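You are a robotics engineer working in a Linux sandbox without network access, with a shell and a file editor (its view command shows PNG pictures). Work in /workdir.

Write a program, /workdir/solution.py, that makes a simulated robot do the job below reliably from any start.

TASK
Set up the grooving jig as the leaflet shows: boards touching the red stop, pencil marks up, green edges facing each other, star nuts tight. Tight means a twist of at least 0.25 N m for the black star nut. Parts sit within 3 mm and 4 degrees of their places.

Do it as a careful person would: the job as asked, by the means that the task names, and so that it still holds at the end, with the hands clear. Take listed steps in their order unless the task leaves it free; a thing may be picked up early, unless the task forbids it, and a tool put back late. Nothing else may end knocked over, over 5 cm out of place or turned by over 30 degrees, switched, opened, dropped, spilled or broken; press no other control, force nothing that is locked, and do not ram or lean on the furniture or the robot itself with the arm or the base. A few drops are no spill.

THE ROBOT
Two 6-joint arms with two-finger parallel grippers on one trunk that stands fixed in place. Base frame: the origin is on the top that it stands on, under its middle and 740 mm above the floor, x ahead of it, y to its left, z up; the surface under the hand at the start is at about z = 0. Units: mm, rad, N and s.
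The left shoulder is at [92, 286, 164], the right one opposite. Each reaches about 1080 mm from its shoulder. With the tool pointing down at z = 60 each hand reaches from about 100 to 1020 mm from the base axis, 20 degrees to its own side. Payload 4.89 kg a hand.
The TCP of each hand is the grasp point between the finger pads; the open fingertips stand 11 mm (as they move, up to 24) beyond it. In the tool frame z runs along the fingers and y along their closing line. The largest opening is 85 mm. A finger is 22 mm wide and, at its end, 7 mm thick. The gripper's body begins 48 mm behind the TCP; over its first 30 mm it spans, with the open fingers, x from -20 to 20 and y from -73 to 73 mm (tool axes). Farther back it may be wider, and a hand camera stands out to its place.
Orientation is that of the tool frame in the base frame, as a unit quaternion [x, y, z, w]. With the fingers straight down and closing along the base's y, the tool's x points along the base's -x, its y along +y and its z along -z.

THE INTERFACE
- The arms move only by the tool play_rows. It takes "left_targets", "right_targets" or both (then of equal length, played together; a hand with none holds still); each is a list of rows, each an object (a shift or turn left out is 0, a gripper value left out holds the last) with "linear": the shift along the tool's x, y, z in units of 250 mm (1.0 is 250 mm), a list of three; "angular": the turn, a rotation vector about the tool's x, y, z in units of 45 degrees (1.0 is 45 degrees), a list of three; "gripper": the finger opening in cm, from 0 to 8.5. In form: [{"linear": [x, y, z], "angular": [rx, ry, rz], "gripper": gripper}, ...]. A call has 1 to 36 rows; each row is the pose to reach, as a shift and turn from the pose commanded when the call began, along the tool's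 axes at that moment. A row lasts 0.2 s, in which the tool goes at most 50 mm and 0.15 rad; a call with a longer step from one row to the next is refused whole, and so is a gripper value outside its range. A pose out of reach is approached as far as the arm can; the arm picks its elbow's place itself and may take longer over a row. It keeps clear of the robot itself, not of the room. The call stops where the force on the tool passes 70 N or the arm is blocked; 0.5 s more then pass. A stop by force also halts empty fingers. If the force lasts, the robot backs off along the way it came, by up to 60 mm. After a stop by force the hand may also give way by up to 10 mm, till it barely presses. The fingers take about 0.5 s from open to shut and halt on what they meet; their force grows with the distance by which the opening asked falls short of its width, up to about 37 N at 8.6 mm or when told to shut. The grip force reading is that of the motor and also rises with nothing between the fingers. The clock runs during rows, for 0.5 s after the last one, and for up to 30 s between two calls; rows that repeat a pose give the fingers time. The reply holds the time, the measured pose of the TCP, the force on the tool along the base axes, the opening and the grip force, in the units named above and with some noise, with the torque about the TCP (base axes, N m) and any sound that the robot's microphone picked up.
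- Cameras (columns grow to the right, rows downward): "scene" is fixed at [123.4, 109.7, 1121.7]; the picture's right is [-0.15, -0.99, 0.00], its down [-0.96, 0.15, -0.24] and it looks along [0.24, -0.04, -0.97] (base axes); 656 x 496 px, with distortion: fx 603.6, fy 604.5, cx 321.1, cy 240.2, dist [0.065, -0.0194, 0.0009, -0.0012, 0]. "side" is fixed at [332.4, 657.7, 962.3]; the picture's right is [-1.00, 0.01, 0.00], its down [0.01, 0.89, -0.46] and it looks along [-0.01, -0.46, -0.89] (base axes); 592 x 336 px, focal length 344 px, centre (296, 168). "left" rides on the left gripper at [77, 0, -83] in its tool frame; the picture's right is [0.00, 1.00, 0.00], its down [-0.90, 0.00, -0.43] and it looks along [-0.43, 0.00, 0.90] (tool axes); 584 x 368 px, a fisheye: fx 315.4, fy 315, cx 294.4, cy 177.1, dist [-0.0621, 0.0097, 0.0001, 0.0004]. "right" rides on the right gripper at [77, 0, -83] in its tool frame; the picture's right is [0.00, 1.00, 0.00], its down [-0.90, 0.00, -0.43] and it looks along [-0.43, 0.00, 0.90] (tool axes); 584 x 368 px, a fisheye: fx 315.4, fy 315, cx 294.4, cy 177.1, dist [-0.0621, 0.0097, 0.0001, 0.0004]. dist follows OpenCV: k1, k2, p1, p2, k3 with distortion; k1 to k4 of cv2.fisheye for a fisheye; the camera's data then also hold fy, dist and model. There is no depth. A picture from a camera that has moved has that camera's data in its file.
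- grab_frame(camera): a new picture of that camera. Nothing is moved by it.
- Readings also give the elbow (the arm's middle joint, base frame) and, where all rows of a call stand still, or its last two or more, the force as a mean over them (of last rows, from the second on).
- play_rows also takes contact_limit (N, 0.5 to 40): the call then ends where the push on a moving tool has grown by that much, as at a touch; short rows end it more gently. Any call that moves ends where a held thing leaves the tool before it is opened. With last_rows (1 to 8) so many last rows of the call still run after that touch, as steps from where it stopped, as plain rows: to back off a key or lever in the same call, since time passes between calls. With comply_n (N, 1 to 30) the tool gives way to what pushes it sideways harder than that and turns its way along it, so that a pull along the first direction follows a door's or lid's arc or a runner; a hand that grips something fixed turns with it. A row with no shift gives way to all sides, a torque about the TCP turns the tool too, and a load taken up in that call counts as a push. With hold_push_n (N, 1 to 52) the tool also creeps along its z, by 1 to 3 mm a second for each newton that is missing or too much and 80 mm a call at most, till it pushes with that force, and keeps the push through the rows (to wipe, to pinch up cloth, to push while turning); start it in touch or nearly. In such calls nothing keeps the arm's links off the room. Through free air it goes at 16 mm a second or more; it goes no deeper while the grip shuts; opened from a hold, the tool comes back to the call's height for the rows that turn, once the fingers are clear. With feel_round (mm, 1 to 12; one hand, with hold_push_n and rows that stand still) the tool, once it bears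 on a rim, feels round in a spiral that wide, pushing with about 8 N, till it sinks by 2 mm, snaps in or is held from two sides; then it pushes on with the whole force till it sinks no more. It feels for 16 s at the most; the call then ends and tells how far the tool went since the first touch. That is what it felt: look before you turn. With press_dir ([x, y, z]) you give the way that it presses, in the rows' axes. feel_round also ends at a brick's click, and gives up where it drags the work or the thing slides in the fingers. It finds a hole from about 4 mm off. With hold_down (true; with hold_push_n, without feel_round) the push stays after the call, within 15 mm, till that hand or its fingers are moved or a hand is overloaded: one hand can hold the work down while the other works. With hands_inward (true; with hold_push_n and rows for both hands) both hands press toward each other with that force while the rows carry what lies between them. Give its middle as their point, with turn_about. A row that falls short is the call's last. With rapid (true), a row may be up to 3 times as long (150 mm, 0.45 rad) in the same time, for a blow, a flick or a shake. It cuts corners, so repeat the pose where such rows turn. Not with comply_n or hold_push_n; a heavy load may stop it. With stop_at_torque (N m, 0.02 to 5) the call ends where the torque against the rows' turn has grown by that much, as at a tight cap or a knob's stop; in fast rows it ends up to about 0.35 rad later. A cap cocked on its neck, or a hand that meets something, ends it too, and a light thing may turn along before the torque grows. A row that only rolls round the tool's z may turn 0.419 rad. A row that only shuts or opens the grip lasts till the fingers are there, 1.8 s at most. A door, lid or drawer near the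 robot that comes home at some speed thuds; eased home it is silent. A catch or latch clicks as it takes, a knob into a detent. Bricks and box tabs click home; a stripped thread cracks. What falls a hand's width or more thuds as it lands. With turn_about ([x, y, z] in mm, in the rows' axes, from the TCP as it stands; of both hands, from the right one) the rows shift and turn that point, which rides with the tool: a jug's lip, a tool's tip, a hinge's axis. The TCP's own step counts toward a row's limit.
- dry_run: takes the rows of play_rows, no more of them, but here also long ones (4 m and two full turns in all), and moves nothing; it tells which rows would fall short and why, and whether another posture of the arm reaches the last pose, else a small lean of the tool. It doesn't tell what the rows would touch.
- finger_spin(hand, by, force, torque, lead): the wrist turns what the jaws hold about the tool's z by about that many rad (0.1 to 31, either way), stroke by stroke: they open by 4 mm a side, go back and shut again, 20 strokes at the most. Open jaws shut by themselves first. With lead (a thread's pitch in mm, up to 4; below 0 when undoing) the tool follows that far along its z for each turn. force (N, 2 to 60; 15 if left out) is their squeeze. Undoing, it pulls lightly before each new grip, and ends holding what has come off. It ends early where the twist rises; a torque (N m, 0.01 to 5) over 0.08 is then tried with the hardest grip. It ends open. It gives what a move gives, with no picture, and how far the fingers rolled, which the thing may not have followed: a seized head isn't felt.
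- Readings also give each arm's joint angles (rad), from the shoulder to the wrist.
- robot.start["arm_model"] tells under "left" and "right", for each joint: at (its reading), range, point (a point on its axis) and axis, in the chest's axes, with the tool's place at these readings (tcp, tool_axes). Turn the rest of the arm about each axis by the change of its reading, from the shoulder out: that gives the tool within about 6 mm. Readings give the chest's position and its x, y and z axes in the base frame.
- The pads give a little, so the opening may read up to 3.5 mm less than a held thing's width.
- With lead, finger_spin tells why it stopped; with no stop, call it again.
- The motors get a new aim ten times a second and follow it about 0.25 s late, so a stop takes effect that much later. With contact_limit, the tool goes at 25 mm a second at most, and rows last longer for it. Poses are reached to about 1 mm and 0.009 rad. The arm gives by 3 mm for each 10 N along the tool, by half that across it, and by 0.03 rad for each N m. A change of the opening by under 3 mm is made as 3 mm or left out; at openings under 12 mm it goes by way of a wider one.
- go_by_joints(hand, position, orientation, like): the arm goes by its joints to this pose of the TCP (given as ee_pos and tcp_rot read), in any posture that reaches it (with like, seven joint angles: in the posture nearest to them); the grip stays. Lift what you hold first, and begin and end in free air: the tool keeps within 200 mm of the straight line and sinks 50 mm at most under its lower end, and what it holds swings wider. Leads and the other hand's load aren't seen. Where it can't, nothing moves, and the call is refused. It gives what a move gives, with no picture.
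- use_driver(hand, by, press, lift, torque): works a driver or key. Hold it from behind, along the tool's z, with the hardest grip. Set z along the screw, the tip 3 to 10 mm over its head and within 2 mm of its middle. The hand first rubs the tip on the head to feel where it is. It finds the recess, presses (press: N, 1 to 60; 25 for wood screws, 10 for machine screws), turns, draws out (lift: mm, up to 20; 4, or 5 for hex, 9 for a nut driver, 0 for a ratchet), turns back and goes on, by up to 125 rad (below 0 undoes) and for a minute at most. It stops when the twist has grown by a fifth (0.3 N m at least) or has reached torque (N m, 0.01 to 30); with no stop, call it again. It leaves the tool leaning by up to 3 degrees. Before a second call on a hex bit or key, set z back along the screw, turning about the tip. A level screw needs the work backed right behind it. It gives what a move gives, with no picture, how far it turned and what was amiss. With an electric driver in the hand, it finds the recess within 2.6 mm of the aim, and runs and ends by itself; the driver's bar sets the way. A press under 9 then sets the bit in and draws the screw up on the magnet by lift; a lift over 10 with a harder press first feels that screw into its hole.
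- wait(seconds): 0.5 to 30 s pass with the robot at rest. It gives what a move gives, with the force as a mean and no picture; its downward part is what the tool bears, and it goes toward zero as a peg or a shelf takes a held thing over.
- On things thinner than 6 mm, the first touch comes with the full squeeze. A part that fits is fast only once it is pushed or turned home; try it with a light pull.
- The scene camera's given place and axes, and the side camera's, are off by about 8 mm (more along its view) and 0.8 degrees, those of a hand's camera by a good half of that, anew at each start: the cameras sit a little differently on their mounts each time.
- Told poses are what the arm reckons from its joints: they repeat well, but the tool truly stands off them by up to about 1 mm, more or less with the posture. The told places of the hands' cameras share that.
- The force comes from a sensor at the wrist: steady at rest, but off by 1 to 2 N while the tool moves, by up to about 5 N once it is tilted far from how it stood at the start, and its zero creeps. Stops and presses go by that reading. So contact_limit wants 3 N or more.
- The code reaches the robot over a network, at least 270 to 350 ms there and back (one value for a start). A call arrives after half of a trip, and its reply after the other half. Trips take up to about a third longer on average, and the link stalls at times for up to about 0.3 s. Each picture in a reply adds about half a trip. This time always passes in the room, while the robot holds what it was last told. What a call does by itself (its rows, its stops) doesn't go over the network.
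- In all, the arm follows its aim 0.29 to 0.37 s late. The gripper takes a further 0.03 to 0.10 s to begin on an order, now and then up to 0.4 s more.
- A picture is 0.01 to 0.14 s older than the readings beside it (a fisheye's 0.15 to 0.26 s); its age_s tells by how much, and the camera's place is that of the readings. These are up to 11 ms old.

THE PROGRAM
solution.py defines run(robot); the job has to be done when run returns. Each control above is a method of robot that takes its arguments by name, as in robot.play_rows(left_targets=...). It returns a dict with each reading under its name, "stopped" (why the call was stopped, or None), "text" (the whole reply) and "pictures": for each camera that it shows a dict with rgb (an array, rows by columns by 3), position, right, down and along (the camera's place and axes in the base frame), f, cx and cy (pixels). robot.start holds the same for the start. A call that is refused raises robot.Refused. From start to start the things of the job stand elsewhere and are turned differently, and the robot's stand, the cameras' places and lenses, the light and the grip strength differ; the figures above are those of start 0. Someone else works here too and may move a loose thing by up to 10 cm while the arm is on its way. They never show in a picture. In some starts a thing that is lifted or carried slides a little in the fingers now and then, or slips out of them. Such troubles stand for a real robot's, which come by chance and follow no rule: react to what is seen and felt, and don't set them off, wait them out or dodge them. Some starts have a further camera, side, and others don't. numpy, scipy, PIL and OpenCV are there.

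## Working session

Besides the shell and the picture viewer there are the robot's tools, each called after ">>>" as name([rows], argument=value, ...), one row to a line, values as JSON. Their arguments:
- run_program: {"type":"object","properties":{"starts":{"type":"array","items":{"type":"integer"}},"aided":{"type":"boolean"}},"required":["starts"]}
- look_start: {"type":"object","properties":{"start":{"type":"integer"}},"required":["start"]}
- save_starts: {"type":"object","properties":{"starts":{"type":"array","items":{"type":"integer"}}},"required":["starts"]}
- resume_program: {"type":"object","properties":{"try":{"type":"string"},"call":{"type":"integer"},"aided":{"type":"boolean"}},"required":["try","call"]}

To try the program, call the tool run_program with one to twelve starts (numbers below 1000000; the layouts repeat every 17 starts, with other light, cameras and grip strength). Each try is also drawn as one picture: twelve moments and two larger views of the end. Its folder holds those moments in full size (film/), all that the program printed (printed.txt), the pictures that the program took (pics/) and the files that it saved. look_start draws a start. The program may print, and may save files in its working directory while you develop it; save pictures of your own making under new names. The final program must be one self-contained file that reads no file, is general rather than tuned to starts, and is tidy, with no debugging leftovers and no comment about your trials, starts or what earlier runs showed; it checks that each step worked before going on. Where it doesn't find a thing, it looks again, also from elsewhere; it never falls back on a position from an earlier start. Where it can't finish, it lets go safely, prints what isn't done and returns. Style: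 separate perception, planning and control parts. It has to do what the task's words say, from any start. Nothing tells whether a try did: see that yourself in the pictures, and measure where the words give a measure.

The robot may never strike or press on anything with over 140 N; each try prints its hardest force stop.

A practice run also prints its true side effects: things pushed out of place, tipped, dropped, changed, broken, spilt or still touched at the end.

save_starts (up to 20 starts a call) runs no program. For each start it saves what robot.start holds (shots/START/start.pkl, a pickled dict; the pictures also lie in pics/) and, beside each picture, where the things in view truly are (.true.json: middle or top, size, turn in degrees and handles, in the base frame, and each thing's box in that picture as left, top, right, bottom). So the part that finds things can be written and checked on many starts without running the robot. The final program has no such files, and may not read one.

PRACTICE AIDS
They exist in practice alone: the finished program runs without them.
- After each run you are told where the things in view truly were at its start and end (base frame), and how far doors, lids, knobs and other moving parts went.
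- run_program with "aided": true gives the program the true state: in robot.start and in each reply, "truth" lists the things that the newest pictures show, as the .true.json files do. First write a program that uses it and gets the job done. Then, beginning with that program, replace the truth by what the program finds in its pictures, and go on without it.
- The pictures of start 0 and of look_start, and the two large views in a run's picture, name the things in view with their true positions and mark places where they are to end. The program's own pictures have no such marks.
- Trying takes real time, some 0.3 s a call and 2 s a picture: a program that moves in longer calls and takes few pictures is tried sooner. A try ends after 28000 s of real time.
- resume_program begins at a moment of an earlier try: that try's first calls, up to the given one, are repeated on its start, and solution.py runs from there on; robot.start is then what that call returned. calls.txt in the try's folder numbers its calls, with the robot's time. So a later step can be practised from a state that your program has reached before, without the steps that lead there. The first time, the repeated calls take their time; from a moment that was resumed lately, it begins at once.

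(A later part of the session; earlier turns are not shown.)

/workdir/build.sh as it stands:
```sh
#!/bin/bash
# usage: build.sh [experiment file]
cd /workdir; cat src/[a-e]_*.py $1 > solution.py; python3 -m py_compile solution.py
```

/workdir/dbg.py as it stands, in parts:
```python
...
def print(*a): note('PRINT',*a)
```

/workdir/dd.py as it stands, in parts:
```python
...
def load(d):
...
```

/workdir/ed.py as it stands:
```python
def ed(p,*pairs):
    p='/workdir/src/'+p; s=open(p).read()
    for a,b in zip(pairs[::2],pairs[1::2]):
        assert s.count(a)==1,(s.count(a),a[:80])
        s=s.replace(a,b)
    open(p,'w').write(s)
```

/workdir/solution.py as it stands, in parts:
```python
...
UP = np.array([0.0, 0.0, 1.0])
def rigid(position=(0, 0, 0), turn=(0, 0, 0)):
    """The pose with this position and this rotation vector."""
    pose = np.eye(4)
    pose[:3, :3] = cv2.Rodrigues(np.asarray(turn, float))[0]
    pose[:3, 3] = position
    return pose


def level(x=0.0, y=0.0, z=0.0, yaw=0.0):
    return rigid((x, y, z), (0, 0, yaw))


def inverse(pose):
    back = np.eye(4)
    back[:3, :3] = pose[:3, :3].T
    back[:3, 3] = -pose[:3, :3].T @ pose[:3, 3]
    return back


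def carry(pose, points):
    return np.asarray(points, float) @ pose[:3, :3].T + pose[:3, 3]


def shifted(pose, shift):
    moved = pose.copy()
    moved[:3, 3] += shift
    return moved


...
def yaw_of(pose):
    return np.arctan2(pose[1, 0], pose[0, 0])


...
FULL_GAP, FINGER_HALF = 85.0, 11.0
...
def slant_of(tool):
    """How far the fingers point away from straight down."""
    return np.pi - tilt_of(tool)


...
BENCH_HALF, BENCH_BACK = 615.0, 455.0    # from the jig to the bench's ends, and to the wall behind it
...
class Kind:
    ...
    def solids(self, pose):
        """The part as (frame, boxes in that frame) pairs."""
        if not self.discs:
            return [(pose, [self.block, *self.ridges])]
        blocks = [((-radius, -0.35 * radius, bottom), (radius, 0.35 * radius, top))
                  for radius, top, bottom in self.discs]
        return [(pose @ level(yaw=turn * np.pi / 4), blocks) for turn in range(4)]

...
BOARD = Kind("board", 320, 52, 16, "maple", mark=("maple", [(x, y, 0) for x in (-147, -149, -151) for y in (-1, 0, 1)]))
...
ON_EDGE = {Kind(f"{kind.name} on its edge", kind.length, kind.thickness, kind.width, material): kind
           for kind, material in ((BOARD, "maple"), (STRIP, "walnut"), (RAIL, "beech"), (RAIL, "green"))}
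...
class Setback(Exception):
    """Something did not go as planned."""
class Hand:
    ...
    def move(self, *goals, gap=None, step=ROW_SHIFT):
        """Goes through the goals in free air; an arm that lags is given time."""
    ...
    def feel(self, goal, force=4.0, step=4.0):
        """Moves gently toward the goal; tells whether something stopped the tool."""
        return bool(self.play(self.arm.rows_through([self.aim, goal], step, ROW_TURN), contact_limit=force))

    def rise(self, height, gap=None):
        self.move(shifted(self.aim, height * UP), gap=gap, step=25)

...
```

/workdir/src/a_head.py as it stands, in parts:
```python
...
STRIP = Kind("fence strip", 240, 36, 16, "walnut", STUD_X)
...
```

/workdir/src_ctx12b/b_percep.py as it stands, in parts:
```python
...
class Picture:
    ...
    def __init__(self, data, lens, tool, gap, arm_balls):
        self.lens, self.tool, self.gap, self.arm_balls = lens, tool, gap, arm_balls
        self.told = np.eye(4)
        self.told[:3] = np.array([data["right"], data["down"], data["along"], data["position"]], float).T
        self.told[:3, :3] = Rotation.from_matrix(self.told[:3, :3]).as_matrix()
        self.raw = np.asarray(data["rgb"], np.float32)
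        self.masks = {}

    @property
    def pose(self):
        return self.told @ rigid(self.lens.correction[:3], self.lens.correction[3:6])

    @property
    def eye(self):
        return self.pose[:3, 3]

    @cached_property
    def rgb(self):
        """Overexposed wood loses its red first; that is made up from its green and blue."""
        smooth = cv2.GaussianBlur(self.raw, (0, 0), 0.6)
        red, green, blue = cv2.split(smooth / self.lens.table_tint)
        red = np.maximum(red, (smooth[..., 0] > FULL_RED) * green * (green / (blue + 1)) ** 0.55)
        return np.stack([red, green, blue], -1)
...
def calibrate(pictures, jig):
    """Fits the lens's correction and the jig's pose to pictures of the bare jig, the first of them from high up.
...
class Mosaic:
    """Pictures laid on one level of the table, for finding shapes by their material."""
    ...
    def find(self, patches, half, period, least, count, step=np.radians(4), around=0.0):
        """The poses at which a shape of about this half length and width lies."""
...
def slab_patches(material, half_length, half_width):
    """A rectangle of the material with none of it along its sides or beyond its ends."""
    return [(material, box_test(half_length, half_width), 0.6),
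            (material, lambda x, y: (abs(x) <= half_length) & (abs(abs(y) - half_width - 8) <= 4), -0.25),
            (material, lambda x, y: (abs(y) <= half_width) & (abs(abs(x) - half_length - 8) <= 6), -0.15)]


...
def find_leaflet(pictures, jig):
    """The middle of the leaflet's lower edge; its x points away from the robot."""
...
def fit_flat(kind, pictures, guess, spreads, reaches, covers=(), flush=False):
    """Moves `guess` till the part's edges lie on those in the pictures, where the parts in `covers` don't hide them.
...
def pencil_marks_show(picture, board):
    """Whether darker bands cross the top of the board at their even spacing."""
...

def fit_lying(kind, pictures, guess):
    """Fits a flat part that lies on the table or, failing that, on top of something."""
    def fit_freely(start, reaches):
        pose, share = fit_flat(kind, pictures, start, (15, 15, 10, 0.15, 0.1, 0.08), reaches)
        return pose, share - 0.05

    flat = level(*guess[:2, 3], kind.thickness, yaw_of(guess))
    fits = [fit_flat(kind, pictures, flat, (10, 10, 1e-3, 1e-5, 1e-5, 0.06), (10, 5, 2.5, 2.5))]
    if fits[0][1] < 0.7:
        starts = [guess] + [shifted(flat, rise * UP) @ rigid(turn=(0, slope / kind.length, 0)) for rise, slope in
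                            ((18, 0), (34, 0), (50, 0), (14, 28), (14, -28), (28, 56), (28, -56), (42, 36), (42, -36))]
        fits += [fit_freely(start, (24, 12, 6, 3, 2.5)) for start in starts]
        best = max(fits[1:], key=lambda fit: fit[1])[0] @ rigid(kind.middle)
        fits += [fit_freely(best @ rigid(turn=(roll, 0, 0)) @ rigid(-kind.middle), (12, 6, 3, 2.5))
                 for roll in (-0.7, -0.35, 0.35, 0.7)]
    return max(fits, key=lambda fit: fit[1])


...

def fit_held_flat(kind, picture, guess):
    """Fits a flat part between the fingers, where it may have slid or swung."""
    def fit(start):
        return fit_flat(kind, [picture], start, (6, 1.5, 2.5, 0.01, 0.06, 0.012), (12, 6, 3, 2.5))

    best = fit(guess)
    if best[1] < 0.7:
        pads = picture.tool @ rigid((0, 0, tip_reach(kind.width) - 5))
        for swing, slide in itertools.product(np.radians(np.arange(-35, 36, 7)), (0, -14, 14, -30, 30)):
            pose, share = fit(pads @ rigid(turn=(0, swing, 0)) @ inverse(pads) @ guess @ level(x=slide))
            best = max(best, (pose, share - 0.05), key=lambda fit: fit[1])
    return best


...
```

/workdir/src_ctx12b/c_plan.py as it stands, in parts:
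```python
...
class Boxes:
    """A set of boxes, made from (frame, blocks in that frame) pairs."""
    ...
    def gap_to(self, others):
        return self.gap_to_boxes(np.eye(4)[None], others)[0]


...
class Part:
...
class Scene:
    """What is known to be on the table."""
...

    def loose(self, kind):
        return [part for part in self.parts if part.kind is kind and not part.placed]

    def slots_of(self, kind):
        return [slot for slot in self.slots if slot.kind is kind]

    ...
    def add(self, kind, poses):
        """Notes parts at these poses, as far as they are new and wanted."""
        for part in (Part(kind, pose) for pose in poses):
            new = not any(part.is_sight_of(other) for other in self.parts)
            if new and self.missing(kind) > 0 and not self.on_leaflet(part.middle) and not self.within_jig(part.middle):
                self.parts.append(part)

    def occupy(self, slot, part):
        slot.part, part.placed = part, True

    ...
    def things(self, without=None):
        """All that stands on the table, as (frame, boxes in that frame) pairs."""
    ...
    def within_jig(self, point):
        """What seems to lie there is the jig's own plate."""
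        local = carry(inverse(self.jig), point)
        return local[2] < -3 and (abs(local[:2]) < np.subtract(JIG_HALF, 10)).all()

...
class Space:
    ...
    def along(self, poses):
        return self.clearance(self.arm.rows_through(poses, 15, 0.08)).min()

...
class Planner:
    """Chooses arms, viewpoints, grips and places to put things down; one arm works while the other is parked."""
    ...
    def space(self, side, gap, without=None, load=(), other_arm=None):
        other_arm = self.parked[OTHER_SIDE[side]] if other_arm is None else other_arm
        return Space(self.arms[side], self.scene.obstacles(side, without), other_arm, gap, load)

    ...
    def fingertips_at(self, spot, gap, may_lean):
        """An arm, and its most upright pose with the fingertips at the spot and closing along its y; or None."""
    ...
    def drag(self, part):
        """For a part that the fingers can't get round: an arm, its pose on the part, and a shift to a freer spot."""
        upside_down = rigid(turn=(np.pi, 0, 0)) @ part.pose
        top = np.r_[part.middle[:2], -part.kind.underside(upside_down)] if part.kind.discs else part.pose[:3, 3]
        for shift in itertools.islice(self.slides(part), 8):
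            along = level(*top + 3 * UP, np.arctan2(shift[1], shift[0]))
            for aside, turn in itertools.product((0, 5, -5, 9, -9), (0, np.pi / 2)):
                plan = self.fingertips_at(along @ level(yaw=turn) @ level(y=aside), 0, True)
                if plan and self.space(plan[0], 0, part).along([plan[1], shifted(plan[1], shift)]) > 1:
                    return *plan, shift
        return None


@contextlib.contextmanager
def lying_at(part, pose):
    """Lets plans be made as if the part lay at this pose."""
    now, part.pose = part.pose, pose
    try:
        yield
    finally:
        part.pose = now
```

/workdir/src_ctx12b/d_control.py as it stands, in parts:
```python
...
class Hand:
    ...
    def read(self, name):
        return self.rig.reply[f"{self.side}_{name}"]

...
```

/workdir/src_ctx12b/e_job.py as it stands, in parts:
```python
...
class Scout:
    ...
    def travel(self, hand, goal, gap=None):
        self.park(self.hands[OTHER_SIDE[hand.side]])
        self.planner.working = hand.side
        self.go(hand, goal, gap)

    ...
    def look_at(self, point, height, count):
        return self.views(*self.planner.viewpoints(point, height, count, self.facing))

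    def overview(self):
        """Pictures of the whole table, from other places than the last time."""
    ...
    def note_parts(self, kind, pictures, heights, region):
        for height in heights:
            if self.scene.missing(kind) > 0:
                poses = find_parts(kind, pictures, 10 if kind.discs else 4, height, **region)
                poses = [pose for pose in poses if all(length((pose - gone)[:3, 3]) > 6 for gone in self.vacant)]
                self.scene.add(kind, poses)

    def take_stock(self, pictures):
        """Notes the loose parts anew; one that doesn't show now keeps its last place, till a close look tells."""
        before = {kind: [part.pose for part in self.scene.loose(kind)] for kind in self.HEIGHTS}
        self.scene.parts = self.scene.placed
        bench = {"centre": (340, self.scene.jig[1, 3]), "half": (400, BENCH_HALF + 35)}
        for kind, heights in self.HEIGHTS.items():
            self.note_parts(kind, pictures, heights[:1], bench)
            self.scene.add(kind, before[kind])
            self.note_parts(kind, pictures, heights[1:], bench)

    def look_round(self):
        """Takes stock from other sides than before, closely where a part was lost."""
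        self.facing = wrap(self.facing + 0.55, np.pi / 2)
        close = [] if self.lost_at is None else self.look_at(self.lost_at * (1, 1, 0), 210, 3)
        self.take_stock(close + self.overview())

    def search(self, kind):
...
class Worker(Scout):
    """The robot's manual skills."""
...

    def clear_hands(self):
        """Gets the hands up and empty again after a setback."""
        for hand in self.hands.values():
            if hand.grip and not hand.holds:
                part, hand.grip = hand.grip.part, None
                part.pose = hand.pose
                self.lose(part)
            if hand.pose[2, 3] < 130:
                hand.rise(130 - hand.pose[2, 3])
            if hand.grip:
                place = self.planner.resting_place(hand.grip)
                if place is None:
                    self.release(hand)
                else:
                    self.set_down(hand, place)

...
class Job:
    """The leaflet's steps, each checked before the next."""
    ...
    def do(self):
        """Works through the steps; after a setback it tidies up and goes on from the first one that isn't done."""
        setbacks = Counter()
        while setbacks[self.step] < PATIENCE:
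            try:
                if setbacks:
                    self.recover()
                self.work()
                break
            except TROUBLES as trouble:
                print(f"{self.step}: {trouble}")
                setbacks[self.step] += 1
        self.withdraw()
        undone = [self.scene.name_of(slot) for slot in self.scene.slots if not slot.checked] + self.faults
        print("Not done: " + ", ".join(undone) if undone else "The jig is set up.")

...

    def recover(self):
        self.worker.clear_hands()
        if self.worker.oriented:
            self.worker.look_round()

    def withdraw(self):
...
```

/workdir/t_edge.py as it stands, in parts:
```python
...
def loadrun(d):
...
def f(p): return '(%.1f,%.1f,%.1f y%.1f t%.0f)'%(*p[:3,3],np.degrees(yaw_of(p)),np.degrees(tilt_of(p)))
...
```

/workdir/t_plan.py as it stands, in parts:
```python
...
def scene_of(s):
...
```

```bash
cd /workdir && python3 - <<'E'
from ed import ed
ed('b_percep.py', '''def fit_lying(kind, pictures, guess):
''', '''def fit_on_table(kind, pictures, guess):
    """Fits a flat part that rests squarely on the table."""
    start = level(*guess[:2, 3], kind.thickness, yaw_of(guess))
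    return fit_flat(kind, pictures, start, (10, 10, 1e-3, 1e-5, 1e-5, 0.06), (10, 5, 2.5, 2.5))


def fit_lying(kind, pictures, guess):
''', '''    fits = [fit_flat(kind, pictures, flat, (10, 10, 1e-3, 1e-5, 1e-5, 0.06), (10, 5, 2.5, 2.5))]
''', '''    fits = [fit_on_table(kind, pictures, guess)]
''', '''def fit_held_flat(kind, picture, guess):
''', '''def find_on_edge(shape, pictures, **region):
    """The poses at which a flat part seems to stand on a long edge; `shape` is its kind as it stands."""
    half, mosaic = (shape.length / 2, shape.width / 2), Mosaic(pictures, shape.thickness, **region)
    guesses = mosaic.find(slab_patches(shape.material, *half), half, np.pi, 0.2, 4)
    return [pose for pose, share in (fit_on_table(shape, pictures, guess) for guess in guesses) if share > 0.6]


def marks_on_side(pictures, board):
    """How many of the pictures show pencil marks on the -y side of a board that stands on its edge."""
    face = board @ rigid((0, -BOARD.thickness / 2, -BOARD.width / 2), (np.pi / 2, 0, 0))
    return sum(pencil_marks_show(picture, face) for picture in pictures if carry(inverse(face), picture.eye)[2] > 40)


def fit_held_flat(kind, picture, guess):
''')
ed('c_plan.py', '''                    return *plan, shift
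        return None


@contextlib''', '''                    return *plan, shift
        return None

    def toppling(self, part, ways):
        """For a part on its long edge: an arm, its pose beside the part's top, and the shift that tips it over.

        `ways` are poses of the part with y toward a side that it may fall to; the one with more room is taken."""
        shape, others = part.kind, Boxes(self.scene.things(part) + [(self.scene.jig, Scene.BENCH_ENDS)])
        fall = ((-shape.length / 2, 0, -shape.thickness), (shape.length / 2, shape.width / 2 + shape.thickness, 0))
        for way in sorted(ways, key=lambda way: -Boxes([(way, fall)]).gap_to(others)):
            shift = 36 * way[:3, 1]
            plan = self.fingertips_at(way @ level(0, -shape.width / 2 - FINGER_HALF - 8, -10, np.pi / 2), 0, True)
            if plan and self.space(plan[0], 0, part).along([plan[1], shifted(plan[1], shift)]) > 1:
                return *plan, shift
        return None


@contextlib''', '''    def occupy(self, slot, part):
''', '''    def stand_on_edge(self, part):
        """Notes a part that stands on its edge, in place of what it had passed for."""
        body = Boxes(part.kind.solids(part.pose))
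        mistaken = [other for other in self.loose(ON_EDGE[part.kind])
                    if body.gap_to(Boxes(other.kind.solids(other.pose))) < 0]
        self.parts = [other for other in self.parts if other not in mistaken] + [part]

    def occupy(self, slot, part):
''', '''    def loose(self, kind):
''', '''    @property
    def bench(self):
        """The region in which things may lie."""
        return {"centre": (340, self.jig[1, 3]), "half": (400, BENCH_HALF + 35)}

    def loose(self, kind):
''')
ed('e_job.py', '''        bench = {"centre": (340, self.scene.jig[1, 3]), "half": (400, BENCH_HALF + 35)}
        for kind, heights in self.HEIGHTS.items():
            self.note_parts(kind, pictures, heights[:1], bench)
            self.scene.add(kind, before[kind])
            self.note_parts(kind, pictures, heights[1:], bench)
''', '''        for kind, heights in self.HEIGHTS.items():
            self.note_parts(kind, pictures, heights[:1], self.scene.bench)
            self.scene.add(kind, before[kind])
            self.note_parts(kind, pictures, heights[1:], self.scene.bench)
''', '''        """Takes stock from other sides than before, closely where a part was lost."""
''', '''        """Takes stock from other sides than before, closely where a part was lost; returns the pictures."""
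''', '''        self.take_stock(close + self.overview())
''', '''        pictures = close + self.overview()
        self.take_stock(pictures)
        return pictures

    def part_on_edge(self, pictures):
        """A board, strip or rail that the pictures and a closer look show standing on a long edge; or None."""
        for shape, kind in ON_EDGE.items():
            wanted = any(slot.part is None for slot in self.scene.slots_of(kind))
            for guess in find_on_edge(shape, pictures, **self.scene.bench) if wanted else ():
                close = [] if self.scene.within_jig(guess[:3, 3] * (1, 1, 0)) else self.look_at(guess[:3, 3], 140, 2)
                pose, share = fit_on_table(shape, close, guess) if close else (guess, 0.0)
                if share > 0.75:
                    return Part(shape, pose)
        return None
''', '''    def clear_hands(self):
''', '''    def topple(self, part, pictures):
        """Tips over a part that stands on its edge; a board so that its pencil marks come up."""
        self.scene.stand_on_edge(part)
        ways = [part.pose, part.pose @ level(yaw=np.pi)]
        if ON_EDGE[part.kind] is BOARD:
            ways = [max(ways, key=lambda way: marks_on_side(pictures, way))]
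        plan = self.planner.toppling(part, ways)
        if plan is None:
            raise Setback(f"the fingers can't get at the {part.kind.name}")
        hand, pose, shift = self.hands[plan[0]], *plan[1:]
        self.travel(hand, shifted(pose, 62 * UP), 0)
        hand.move(shifted(pose, 20 * UP))
        if hand.feel(pose):
            raise Setback("the fingers met something")
        hand.feel(shifted(pose, shift), 8, 2)
        hand.rise(62)
        self.lost_at, self.vacant = part.middle, []

    def clear_hands(self):
''', '''                    self.recover()
''', '''                    self.recover(stuck=setbacks[self.step] > 1)
''', '''    def recover(self):
        self.worker.clear_hands()
        if self.worker.oriented:
            self.worker.look_round()
''', '''    def recover(self, stuck):
        """Empties the hands and looks round; where a step is stuck, also for a part that fell onto its edge."""
        self.worker.clear_hands()
        if self.worker.oriented:
            pictures = self.worker.look_round()
            part = self.worker.part_on_edge(pictures) if stuck else None
            if part:
                self.worker.topple(part, pictures)
                self.worker.look_round()
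''')
E
./build.sh; awk 'length>120' solution.py | wc -l; sed -n 104,131p src/c_plan.py
cat > t_edge2.py <<'E'
from t_edge import *
from t_plan import scene_of
pic,ns,jig=loadrun('runs/040_start181')
sc=scene_of(11); pl=Planner(sc,arms)
P=[pic(n) for n in [223,225,227,229,231,233,236,238,240]]
for k in ON_EDGE: print(k.name,[(f(p),sc.within_jig(p[:3,3]*(1,1,0))) for p in find_on_edge(k,P,**sc.bench)])
k=list(ON_EDGE)[1]; part=Part(k,level(291.7,619.2,36,np.radians(-6.7))); n=len(sc.parts); sc.stand_on_edge(part); print(n,len(sc.parts))
plan=pl.toppling(part,[part.pose,part.pose@level(yaw=np.pi)]); print(plan[0],f(plan[1]),np.degrees(slant_of(plan[1])),plan[2])
print(marks_on_side(P,part.pose))
# a rail on its edge, from an earlier run
pic,ns,jig=loadrun('runs/029_start150')
for i in range(len(ns)-120,len(ns)-10,22):
    P=[pic(n) for n in ns[i:i+11]]
    print(ns[i],[(k.material,f(p),'%.2f'%fit_on_table(k,P,p)[1]) for k in list(ON_EDGE)[2:] for p in find_on_edge(k,P,centre=(340,jig[1,3]),half=(400,650))])
E
python3 t_edge2.py; grep fing runs/040_start185/calls.txt -B1 | tr '\n' ';' | sed 's/ s / /g'
```

```text
0
class Boxes:
    """A set of boxes, made from (frame, blocks in that frame) pairs."""

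    def __init__(self, groups):
        groups = [(frame, np.reshape(blocks, (-1, 2, 3))) for frame, blocks in groups]
        self.middles = np.concatenate([carry(frame, blocks.mean(1)) for frame, blocks in groups])
        self.axes = np.concatenate([np.tile(frame[:3, :3], (len(blocks), 1, 1)) for frame, blocks in groups])
        self.halves = np.concatenate([(blocks[:, 1] - blocks[:, 0]) / 2 for _, blocks in groups])

    def gap_to_balls(self, balls):
        """The least distance to each set of balls."""
        local = np.einsum("bij,nkbi->nkbj", self.axes, balls[:, :, None, :3] - self.middles, optimize=True)
        return (length(np.maximum(abs(local) - self.halves, 0)) - balls[:, :, None, 3]).min((1, 2))

    def gap_to_boxes(self, poses, others):
        """A lower bound on the distance to other boxes, with this set carried to each of the poses."""
        axes = poses[:, None, :3, :3] @ self.axes
        offsets = others.middles - (self.middles @ poses[:, :3, :3].swapaxes(1, 2) + poses[:, None, :3, 3])[:, :, None]
        overlap = abs(np.einsum("nkij,bil->nkbjl", axes, others.axes, optimize=True))
        own = abs(offsets @ axes) - self.halves[:, None] - (overlap * others.halves[:, None]).sum(4)
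        theirs = (abs(np.einsum("nkbi,bil->nkbl", offsets, others.axes, optimize=True)) - others.halves
                  - (overlap * self.halves[:, None, :, None]).sum(3))
        return np.maximum(own.max(3), theirs.max(3)).min((1, 2))

    def gap_to(self, others):
        return self.gap_to_boxes(np.eye(4)[None], others)[0]


right 0.9055201698513801
left 0.8827479338842975
board on its edge []
fence strip on its edge [('(291.4,619.0,36.0 y-6.7 t0)', np.False_), ('(249.1,78.0,36.0 y-89.8 t0)', np.True_)]
guide rail on its edge []
guide rail on its edge []
15 16
left (288.5,592.4,49.8 y-96.7 t180) 0.0 [ 4.2 35.8  0. ]
0
right 0.8940609951845907
left 0.8713480266529985
1372 [('beech', '(83.3,-255.1,40.0 y-35.4 t0)', '0.97')]
1419 []
1466 [('beech', '(83.5,-254.8,40.0 y-35.4 t0)', '0.99')]
1514 [('beech', '(82.5,-254.9,40.0 y-35.5 t0)', '0.94')]
1560 [('beech', '(99.3,-266.5,40.0 y-35.5 t0)', '0.64')]
429 868.6 play_rows;430 933.7 finger_spin;431 1004.1 finger_spin;432 1016.0 finger_spin;--;455 1061.4 play_rows;456 1126.6 finger_spin;457 1195.4 finger_spin;458 1207.9 finger_spin;--;485 1261.3 play_rows;486 1324.8 finger_spin;487 1386.1 finger_spin;488 1410.1 finger_spin;489 1411.2 finger_spin;490 1424.9 finger_spin;--;537 1533.9 play_rows;538 1597.8 finger_spin;539 1662.4 finger_spin;540 1686.0 finger_spin;
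```

```bash
cd /workdir && rm -rf src_ctx12c && cp -r src src_ctx12c && cat > stop_rail.py <<'E'


class Enough(Exception):
    pass


def run(robot):
    def stop(self, slot):
        raise Enough
    Job.fit_rail = stop
    topple = Worker.topple
    def told(self, part, pictures):
        print("topple", part.kind.name, part.pose[:3, 3].round(), self.rig.reply["time_s"])
        topple(self, part, pictures)
        print("toppled", self.rig.reply["time_s"])
    Worker.topple = told
    try:
        Job(robot).do()
    except Enough:
        print("both strips fitted")
E
./build.sh stop_rail.py; sed -n 219,223p runs/040_start181/calls.txt
```

```text
219 523.0 s grab_frame
220 525.0 s play_rows
221 526.4 s play_rows
222 533.5 s play_rows
223 533.8 s grab_frame
```

>>> resume_program(try="040_start181", call=223, aided=true)

```text
start 181: the program crashed; ended at 534 s after 0 calls; force stops 0; side effects: none; picture: runs/041_start181/film.png
truly, at the start (base frame, mm): penciled maple board middle [406.0, 347.0, 8.0], turned 0.0 degrees; walnut fence strip middle [198.0, 596.0, 8.0], turned -4.0 degrees; green-edged guide rail middle [353.0, -226.0, 6.0], turned 84.0 degrees; penciled maple board middle [314.0, 433.0, 8.0], turned 6.0 degrees; walnut fence strip middle [296.0, -150.0, 8.0], turned 2.0 degrees; green-edged guide rail middle [313.0, -337.0, 6.0], turned -89.0 degrees; wide washer middle [508.0, 156.0, 18.0], turned -92.0 degrees; wide washer middle [507.0, 112.0, 18.0], turned -92.0 degrees; wide washer middle [505.0, 68.0, 18.0], turned -92.0 degrees; wide washer middle [503.0, 24.0, 18.0], turned -92.0 degrees; black star nut middle [513.0, 268.0, 22.0], turned -92.0 degrees; black star nut middle [510.0, 204.0, 22.0],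 turned -92.0 degrees; black star nut middle [501.0, -23.0, 22.0], turned -92.0 degrees; black star nut middle [508.0, -167.0, 13.0], turned -10.0 degrees; grooving jig leaflet middle [663.0, -54.0, 133.0], turned -91.0 degrees; hardware board middle [506.0, 90.0, 9.0], turned -92.0 degrees
truly, at the end (base frame, mm): penciled maple board middle [304.0, 80.0, 26.0], turned -90.0 degrees; walnut fence strip middle [292.0, 619.0, 18.0], turned -7.0 degrees; green-edged guide rail middle [353.0, -226.0, 6.0], turned 84.0 degrees; penciled maple board middle [356.0, 80.0, 26.0], turned -90.0 degrees; walnut fence strip middle [259.0, 80.0, 26.0], turned 90.0 degrees; green-edged guide rail middle [313.0, -337.0, 6.0], turned -89.0 degrees; wide washer middle [508.0, 156.0, 18.0], turned -92.0 degrees; wide washer middle [507.0, 112.0, 18.0], turned -92.0 degrees; wide washer middle [505.0, 68.0, 18.0], turned -92.0 degrees; wide washer middle [503.0, 24.0, 18.0], turned -92.0 degrees; black star nut middle [513.0, 268.0, 22.0], turned -92.0 degrees; black star nut middle [510.0, 204.0, 22.0], turned -92.0 degrees; black star nut middle [501.0, -23.0, 22.0], turned -92.0 degrees; black star nut middle [508.0, -167.0, 13.0], turned -10.0 degrees; pointed walnut brace middle [283.0, 927.0, 15.0], turned 0.0 degrees; pointed walnut brace middle [387.0, 927.0, 15.0], turned 0.0 degrees
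Traceback (most recent call last):
  File "solution.py", line 2556, in run
    Job(robot).do()
    ~~~^^^^^^^
  File "solution.py", line 2305, in __init__
    self.worker = Worker(robot)
                  ~~~~~~^^^^^^^
  File "solution.py", line 1925, in __init__
    self.rig, self.scene = Rig(robot), Scene()
                           ~~~^^^^^^^
  File "solution.py", line 1899, in __init__
    self.hands = {side: Hand(self, side) for side in PARKED}
                        ~~~~^^^^^^^^^^^^
  File "solution.py", line 1813, in __init__
    self.lens = Lens(rig.robot.start["pictures"][side])
                     ~~~~~~~~~~~~~~~~~~~~~~~~~~~^^^^^^
KeyError: 'right'
```

```bash
cd /workdir; grep -n -i "start" dbg.py | head; python3 - <<'E'
s=open('/workdir/stop_rail.py').read()
s=s.replace("def run(robot):\n","""def run(robot):
    import pickle
    print("keys", sorted(robot.start))
    start = dict(robot.start)
    start["pictures"] = {side: robot.grab_frame(camera=side)["pictures"][side] for side in ("left", "right")}
    if "arm_model" not in start:
        start["arm_model"] = pickle.load(open("/workdir/shots/11/start.pkl", "rb"))["arm_model"]
    if "chest position" not in start:
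        start["chest position"] = pickle.load(open("/workdir/shots/11/start.pkl", "rb"))["chest position"]
    for key, value in robot.wait(seconds=0.5).items():
        start.setdefault(key, value)
    robot.start = start
""")
open('/workdir/stop_rail.py','w').write(s)
E
./build.sh stop_rail.py
```

```text
37:        extra=[l for l in r.get('text','').split('\n') if l.strip() and not l.startswith(('left_','right_','time_s','chest','stopped'))]
```

>>> resume_program(try="040_start181", call=223, aided=true)

```text
start 181: the program ran to its end; ended at 1048 s after 233 calls; force stops 0; side effects: none; picture: runs/042_start181/film.png
truly, at the start (base frame, mm): penciled maple board middle [406.0, 347.0, 8.0], turned 0.0 degrees; walnut fence strip middle [198.0, 596.0, 8.0], turned -4.0 degrees; green-edged guide rail middle [353.0, -226.0, 6.0], turned 84.0 degrees; penciled maple board middle [314.0, 433.0, 8.0], turned 6.0 degrees; walnut fence strip middle [296.0, -150.0, 8.0], turned 2.0 degrees; green-edged guide rail middle [313.0, -337.0, 6.0], turned -89.0 degrees; wide washer middle [508.0, 156.0, 18.0], turned -92.0 degrees; wide washer middle [507.0, 112.0, 18.0], turned -92.0 degrees; wide washer middle [505.0, 68.0, 18.0], turned -92.0 degrees; wide washer middle [503.0, 24.0, 18.0], turned -92.0 degrees; black star nut middle [513.0, 268.0, 22.0], turned -92.0 degrees; black star nut middle [510.0, 204.0, 22.0], turned -92.0 degrees; black star nut middle [501.0, -23.0, 22.0], turned -92.0 degrees; black star nut middle [508.0, -167.0, 13.0], turned -10.0 degrees; grooving jig leaflet middle [663.0, -54.0, 133.0], turned -91.0 degrees; hardware board middle [506.0, 90.0, 9.0], turned -92.0 degrees
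truly, at the end (base frame, mm): penciled maple board middle [304.0, 80.0, 26.0], turned -90.0 degrees; walnut fence strip middle [292.0, 619.0, 18.0], turned -7.0 degrees; green-edged guide rail middle [353.0, -226.0, 6.0], turned 84.0 degrees; penciled maple board middle [356.0, 80.0, 26.0], turned -90.0 degrees; walnut fence strip middle [259.0, 80.0, 26.0], turned 90.0 degrees; green-edged guide rail middle [313.0, -337.0, 6.0], turned -89.0 degrees; wide washer middle [508.0, 156.0, 18.0], turned -92.0 degrees; wide washer middle [507.0, 112.0, 18.0], turned -92.0 degrees; wide washer middle [505.0, 68.0, 18.0], turned -92.0 degrees; wide washer middle [503.0, 24.0, 18.0], turned -92.0 degrees; black star nut middle [513.0, 268.0, 22.0], turned -92.0 degrees; black star nut middle [510.0, 204.0, 22.0], turned -92.0 degrees; black star nut middle [501.0, -23.0, 22.0], turned -92.0 degrees; black star nut middle [508.0, -167.0, 13.0], turned -10.0 degrees; pointed walnut brace middle [283.0, 927.0, 15.0], turned 0.0 degrees; pointed walnut brace middle [387.0, 927.0, 15.0], turned 0.0 degrees
keys ['arm_model', 'chest axes', 'chest position', 'left_ee_pos', 'left_elbow', 'left_finger_gap', 'left_force', 'left_ft_torque', 'left_grip_force', 'left_joint angles', 'left_tcp_rot', 'pictures', 'right_ee_pos', 'right_elbow', 'right_finger_gap', 'right_force', 'right_ft_torque', 'right_grip_force', 'right_joint angles', 'right_tcp_rot', 'stopped', 'taken', 'text', 'time_s', 'truth']
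finding the jig and the parts: the jig and its leaflet are not to be seen
finding the jig and the parts: the jig and its leaflet are not to be seen
finding the jig and the parts: the jig and its leaflet are not to be seen
finding the jig and the parts: the jig and its leaflet are not to be seen
finding the jig and the parts: the jig and its leaflet are not to be seen
finding the jig and the parts: the jig and its leaflet are not to be seen
finding the jig and the parts: the jig and its leaflet are not to be seen
finding the jig and the parts: the jig and its leaflet are not to be seen
finding the jig and the parts: the jig and its leaflet are not to be seen
finding the jig and the parts: the jig and its leaflet are not to be seen
finding the jig and the parts: the jig and its leaflet are not to be seen
finding the jig and the parts: the jig and its leaflet are not to be seen
finding the jig and the parts: the jig and its leaflet are not to be seen
finding the jig and the parts: the jig and its leaflet are not to be seen
finding the jig and the parts: the jig and its leaflet are not to be seen
finding the jig and the parts: the jig and its leaflet are not to be seen
finding the jig and the parts: the jig and its leaflet are not to be seen
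finding the jig and the parts: the jig and its leaflet are not to be seen
Not done: board 1, board 2, fence strip 1, fence strip 2, guide rail 1, guide rail 2, washer 1, washer 2, washer 3, washer 4, star nut 1, star nut 2, star nut 3, star nut 4, the last check
```

```bash
cd /workdir && ./build.sh && python3 - <<'E'
from t_edge import *
pic,ns,jig=loadrun('runs/040_start181')
first=[pic(n) for n in ns[:16]]
leaf=find_leaflet(first[:4],jig)
fits=[calibrate([p for p in first[4:] if p.side==s],jig)[0] for s in ('left','right')]
jig=level(*np.mean([x[:3,3] for x in fits],0),yaw_of(sum(fits))); print(f(jig),f(leaf))
L={p.side:(p.lens.correction.tolist(),p.lens.table_tint.tolist()) for p in first}
open('stop_rail.py','w').write(f'''

class Enough(Exception):
    pass


def run(robot):
    global PATIENCE
    PATIENCE = 3
    start = dict(robot.start)
    start["pictures"] = {{side: robot.grab_frame(camera=side)["pictures"][side] for side in ("left", "right")}}
    robot.start = start

    def stop(self, slot):
        raise Enough
    Job.fit_rail = stop
    job = Job(robot)
    scene, worker = job.scene, job.worker
    scene.jig, scene.leaflet, worker.oriented = np.array({jig.tolist()}), np.array({leaf.tolist()}), True
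    for side, (correction, tint) in {L}.items():
        lens = worker.hands[side].lens
        lens.correction, lens.table_tint, lens.calibrated = np.array(correction), np.array(tint, np.float32), True
    for slot in scene.slots[:3]:
        part = Part(slot.kind, scene.jig @ slot.pose)
        scene.parts.append(part)
        scene.occupy(slot, part)
        slot.checked = True
    worker.planner.working = "left"
    topple = Worker.topple
    def told(self, part, pictures):
        print("topple", part.kind.name, part.pose[:3, 3].round(), self.rig.reply["time_s"])
        topple(self, part, pictures)
        print("toppled", self.rig.reply["time_s"])
    Worker.topple = told
    job.recover(True)
    print([part.pose[:3, 3].round() for part in scene.loose(STRIP)])
    try:
        job.do()
    except Enough:
        print("both strips fitted")
''')
E
./build.sh stop_rail.py
```

```text
right 0.9055201698513801
left 0.8827479338842975
(329.6,79.7,18.3 y90.2 t0) (570.2,-53.1,0.0 y-1.0 t0)
```

>>> resume_program(try="040_start181", call=223, aided=true)

```text
start 181: the program ran to its end; ended at 749 s after 80 calls; force stops 0; side effects: none; picture: runs/043_start181/film.png
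truly, at the start (base frame, mm): penciled maple board middle [406.0, 347.0, 8.0], turned 0.0 degrees; walnut fence strip middle [198.0, 596.0, 8.0], turned -4.0 degrees; green-edged guide rail middle [353.0, -226.0, 6.0], turned 84.0 degrees; penciled maple board middle [314.0, 433.0, 8.0], turned 6.0 degrees; walnut fence strip middle [296.0, -150.0, 8.0], turned 2.0 degrees; green-edged guide rail middle [313.0, -337.0, 6.0], turned -89.0 degrees; wide washer middle [508.0, 156.0, 18.0], turned -92.0 degrees; wide washer middle [507.0, 112.0, 18.0], turned -92.0 degrees; wide washer middle [505.0, 68.0, 18.0], turned -92.0 degrees; wide washer middle [503.0, 24.0, 18.0], turned -92.0 degrees; black star nut middle [513.0, 268.0, 22.0], turned -92.0 degrees; black star nut middle [510.0, 204.0, 22.0], turned -92.0 degrees; black star nut middle [501.0, -23.0, 22.0], turned -92.0 degrees; black star nut middle [508.0, -167.0, 13.0], turned -10.0 degrees; grooving jig leaflet middle [663.0, -54.0, 133.0], turned -91.0 degrees; hardware board middle [506.0, 90.0, 9.0], turned -92.0 degrees
truly, at the end (base frame, mm): penciled maple board middle [304.0, 80.0, 26.0], turned -90.0 degrees; walnut fence strip middle [401.0, 81.0, 26.0], turned -90.0 degrees; green-edged guide rail middle [353.0, -226.0, 6.0], turned 84.0 degrees; penciled maple board middle [356.0, 80.0, 26.0], turned -90.0 degrees; walnut fence strip middle [259.0, 80.0, 26.0], turned 90.0 degrees; green-edged guide rail middle [313.0, -337.0, 6.0], turned -89.0 degrees; wide washer middle [508.0, 156.0, 18.0], turned -92.0 degrees; wide washer middle [507.0, 112.0, 18.0], turned -92.0 degrees; wide washer middle [505.0, 68.0, 18.0], turned -92.0 degrees; wide washer middle [503.0, 24.0, 18.0], turned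 -92.0 degrees; black star nut middle [513.0, 268.0, 22.0], turned -92.0 degrees; black star nut middle [510.0, 204.0, 22.0], turned -92.0 degrees; black star nut middle [501.0, -23.0, 22.0], turned -92.0 degrees; black star nut middle [508.0, -167.0, 13.0], turned -10.0 degrees; hardware board middle [506.0, 90.0, 9.0], turned -92.0 degrees; grooving jig leaflet middle [663.0, -54.0, 133.0], turned -91.0 degrees
topple fence strip on its edge [292. 619.  36.] 591.1
toppled 609.3
[array([289., 597.,  16.])]
both strips fitted
```

```bash
cd /workdir && ./build.sh && diff -r src src_ctx12c && awk 'length>120' solution.py | wc -l; grep -c "Enough\|pickle" solution.py; tail -3 solution.py; md5sum solution.py
```

```text
0
0

def run(robot):
    Job(robot).do()
107d01a244639e836d612f1f66a3e171  solution.py
```

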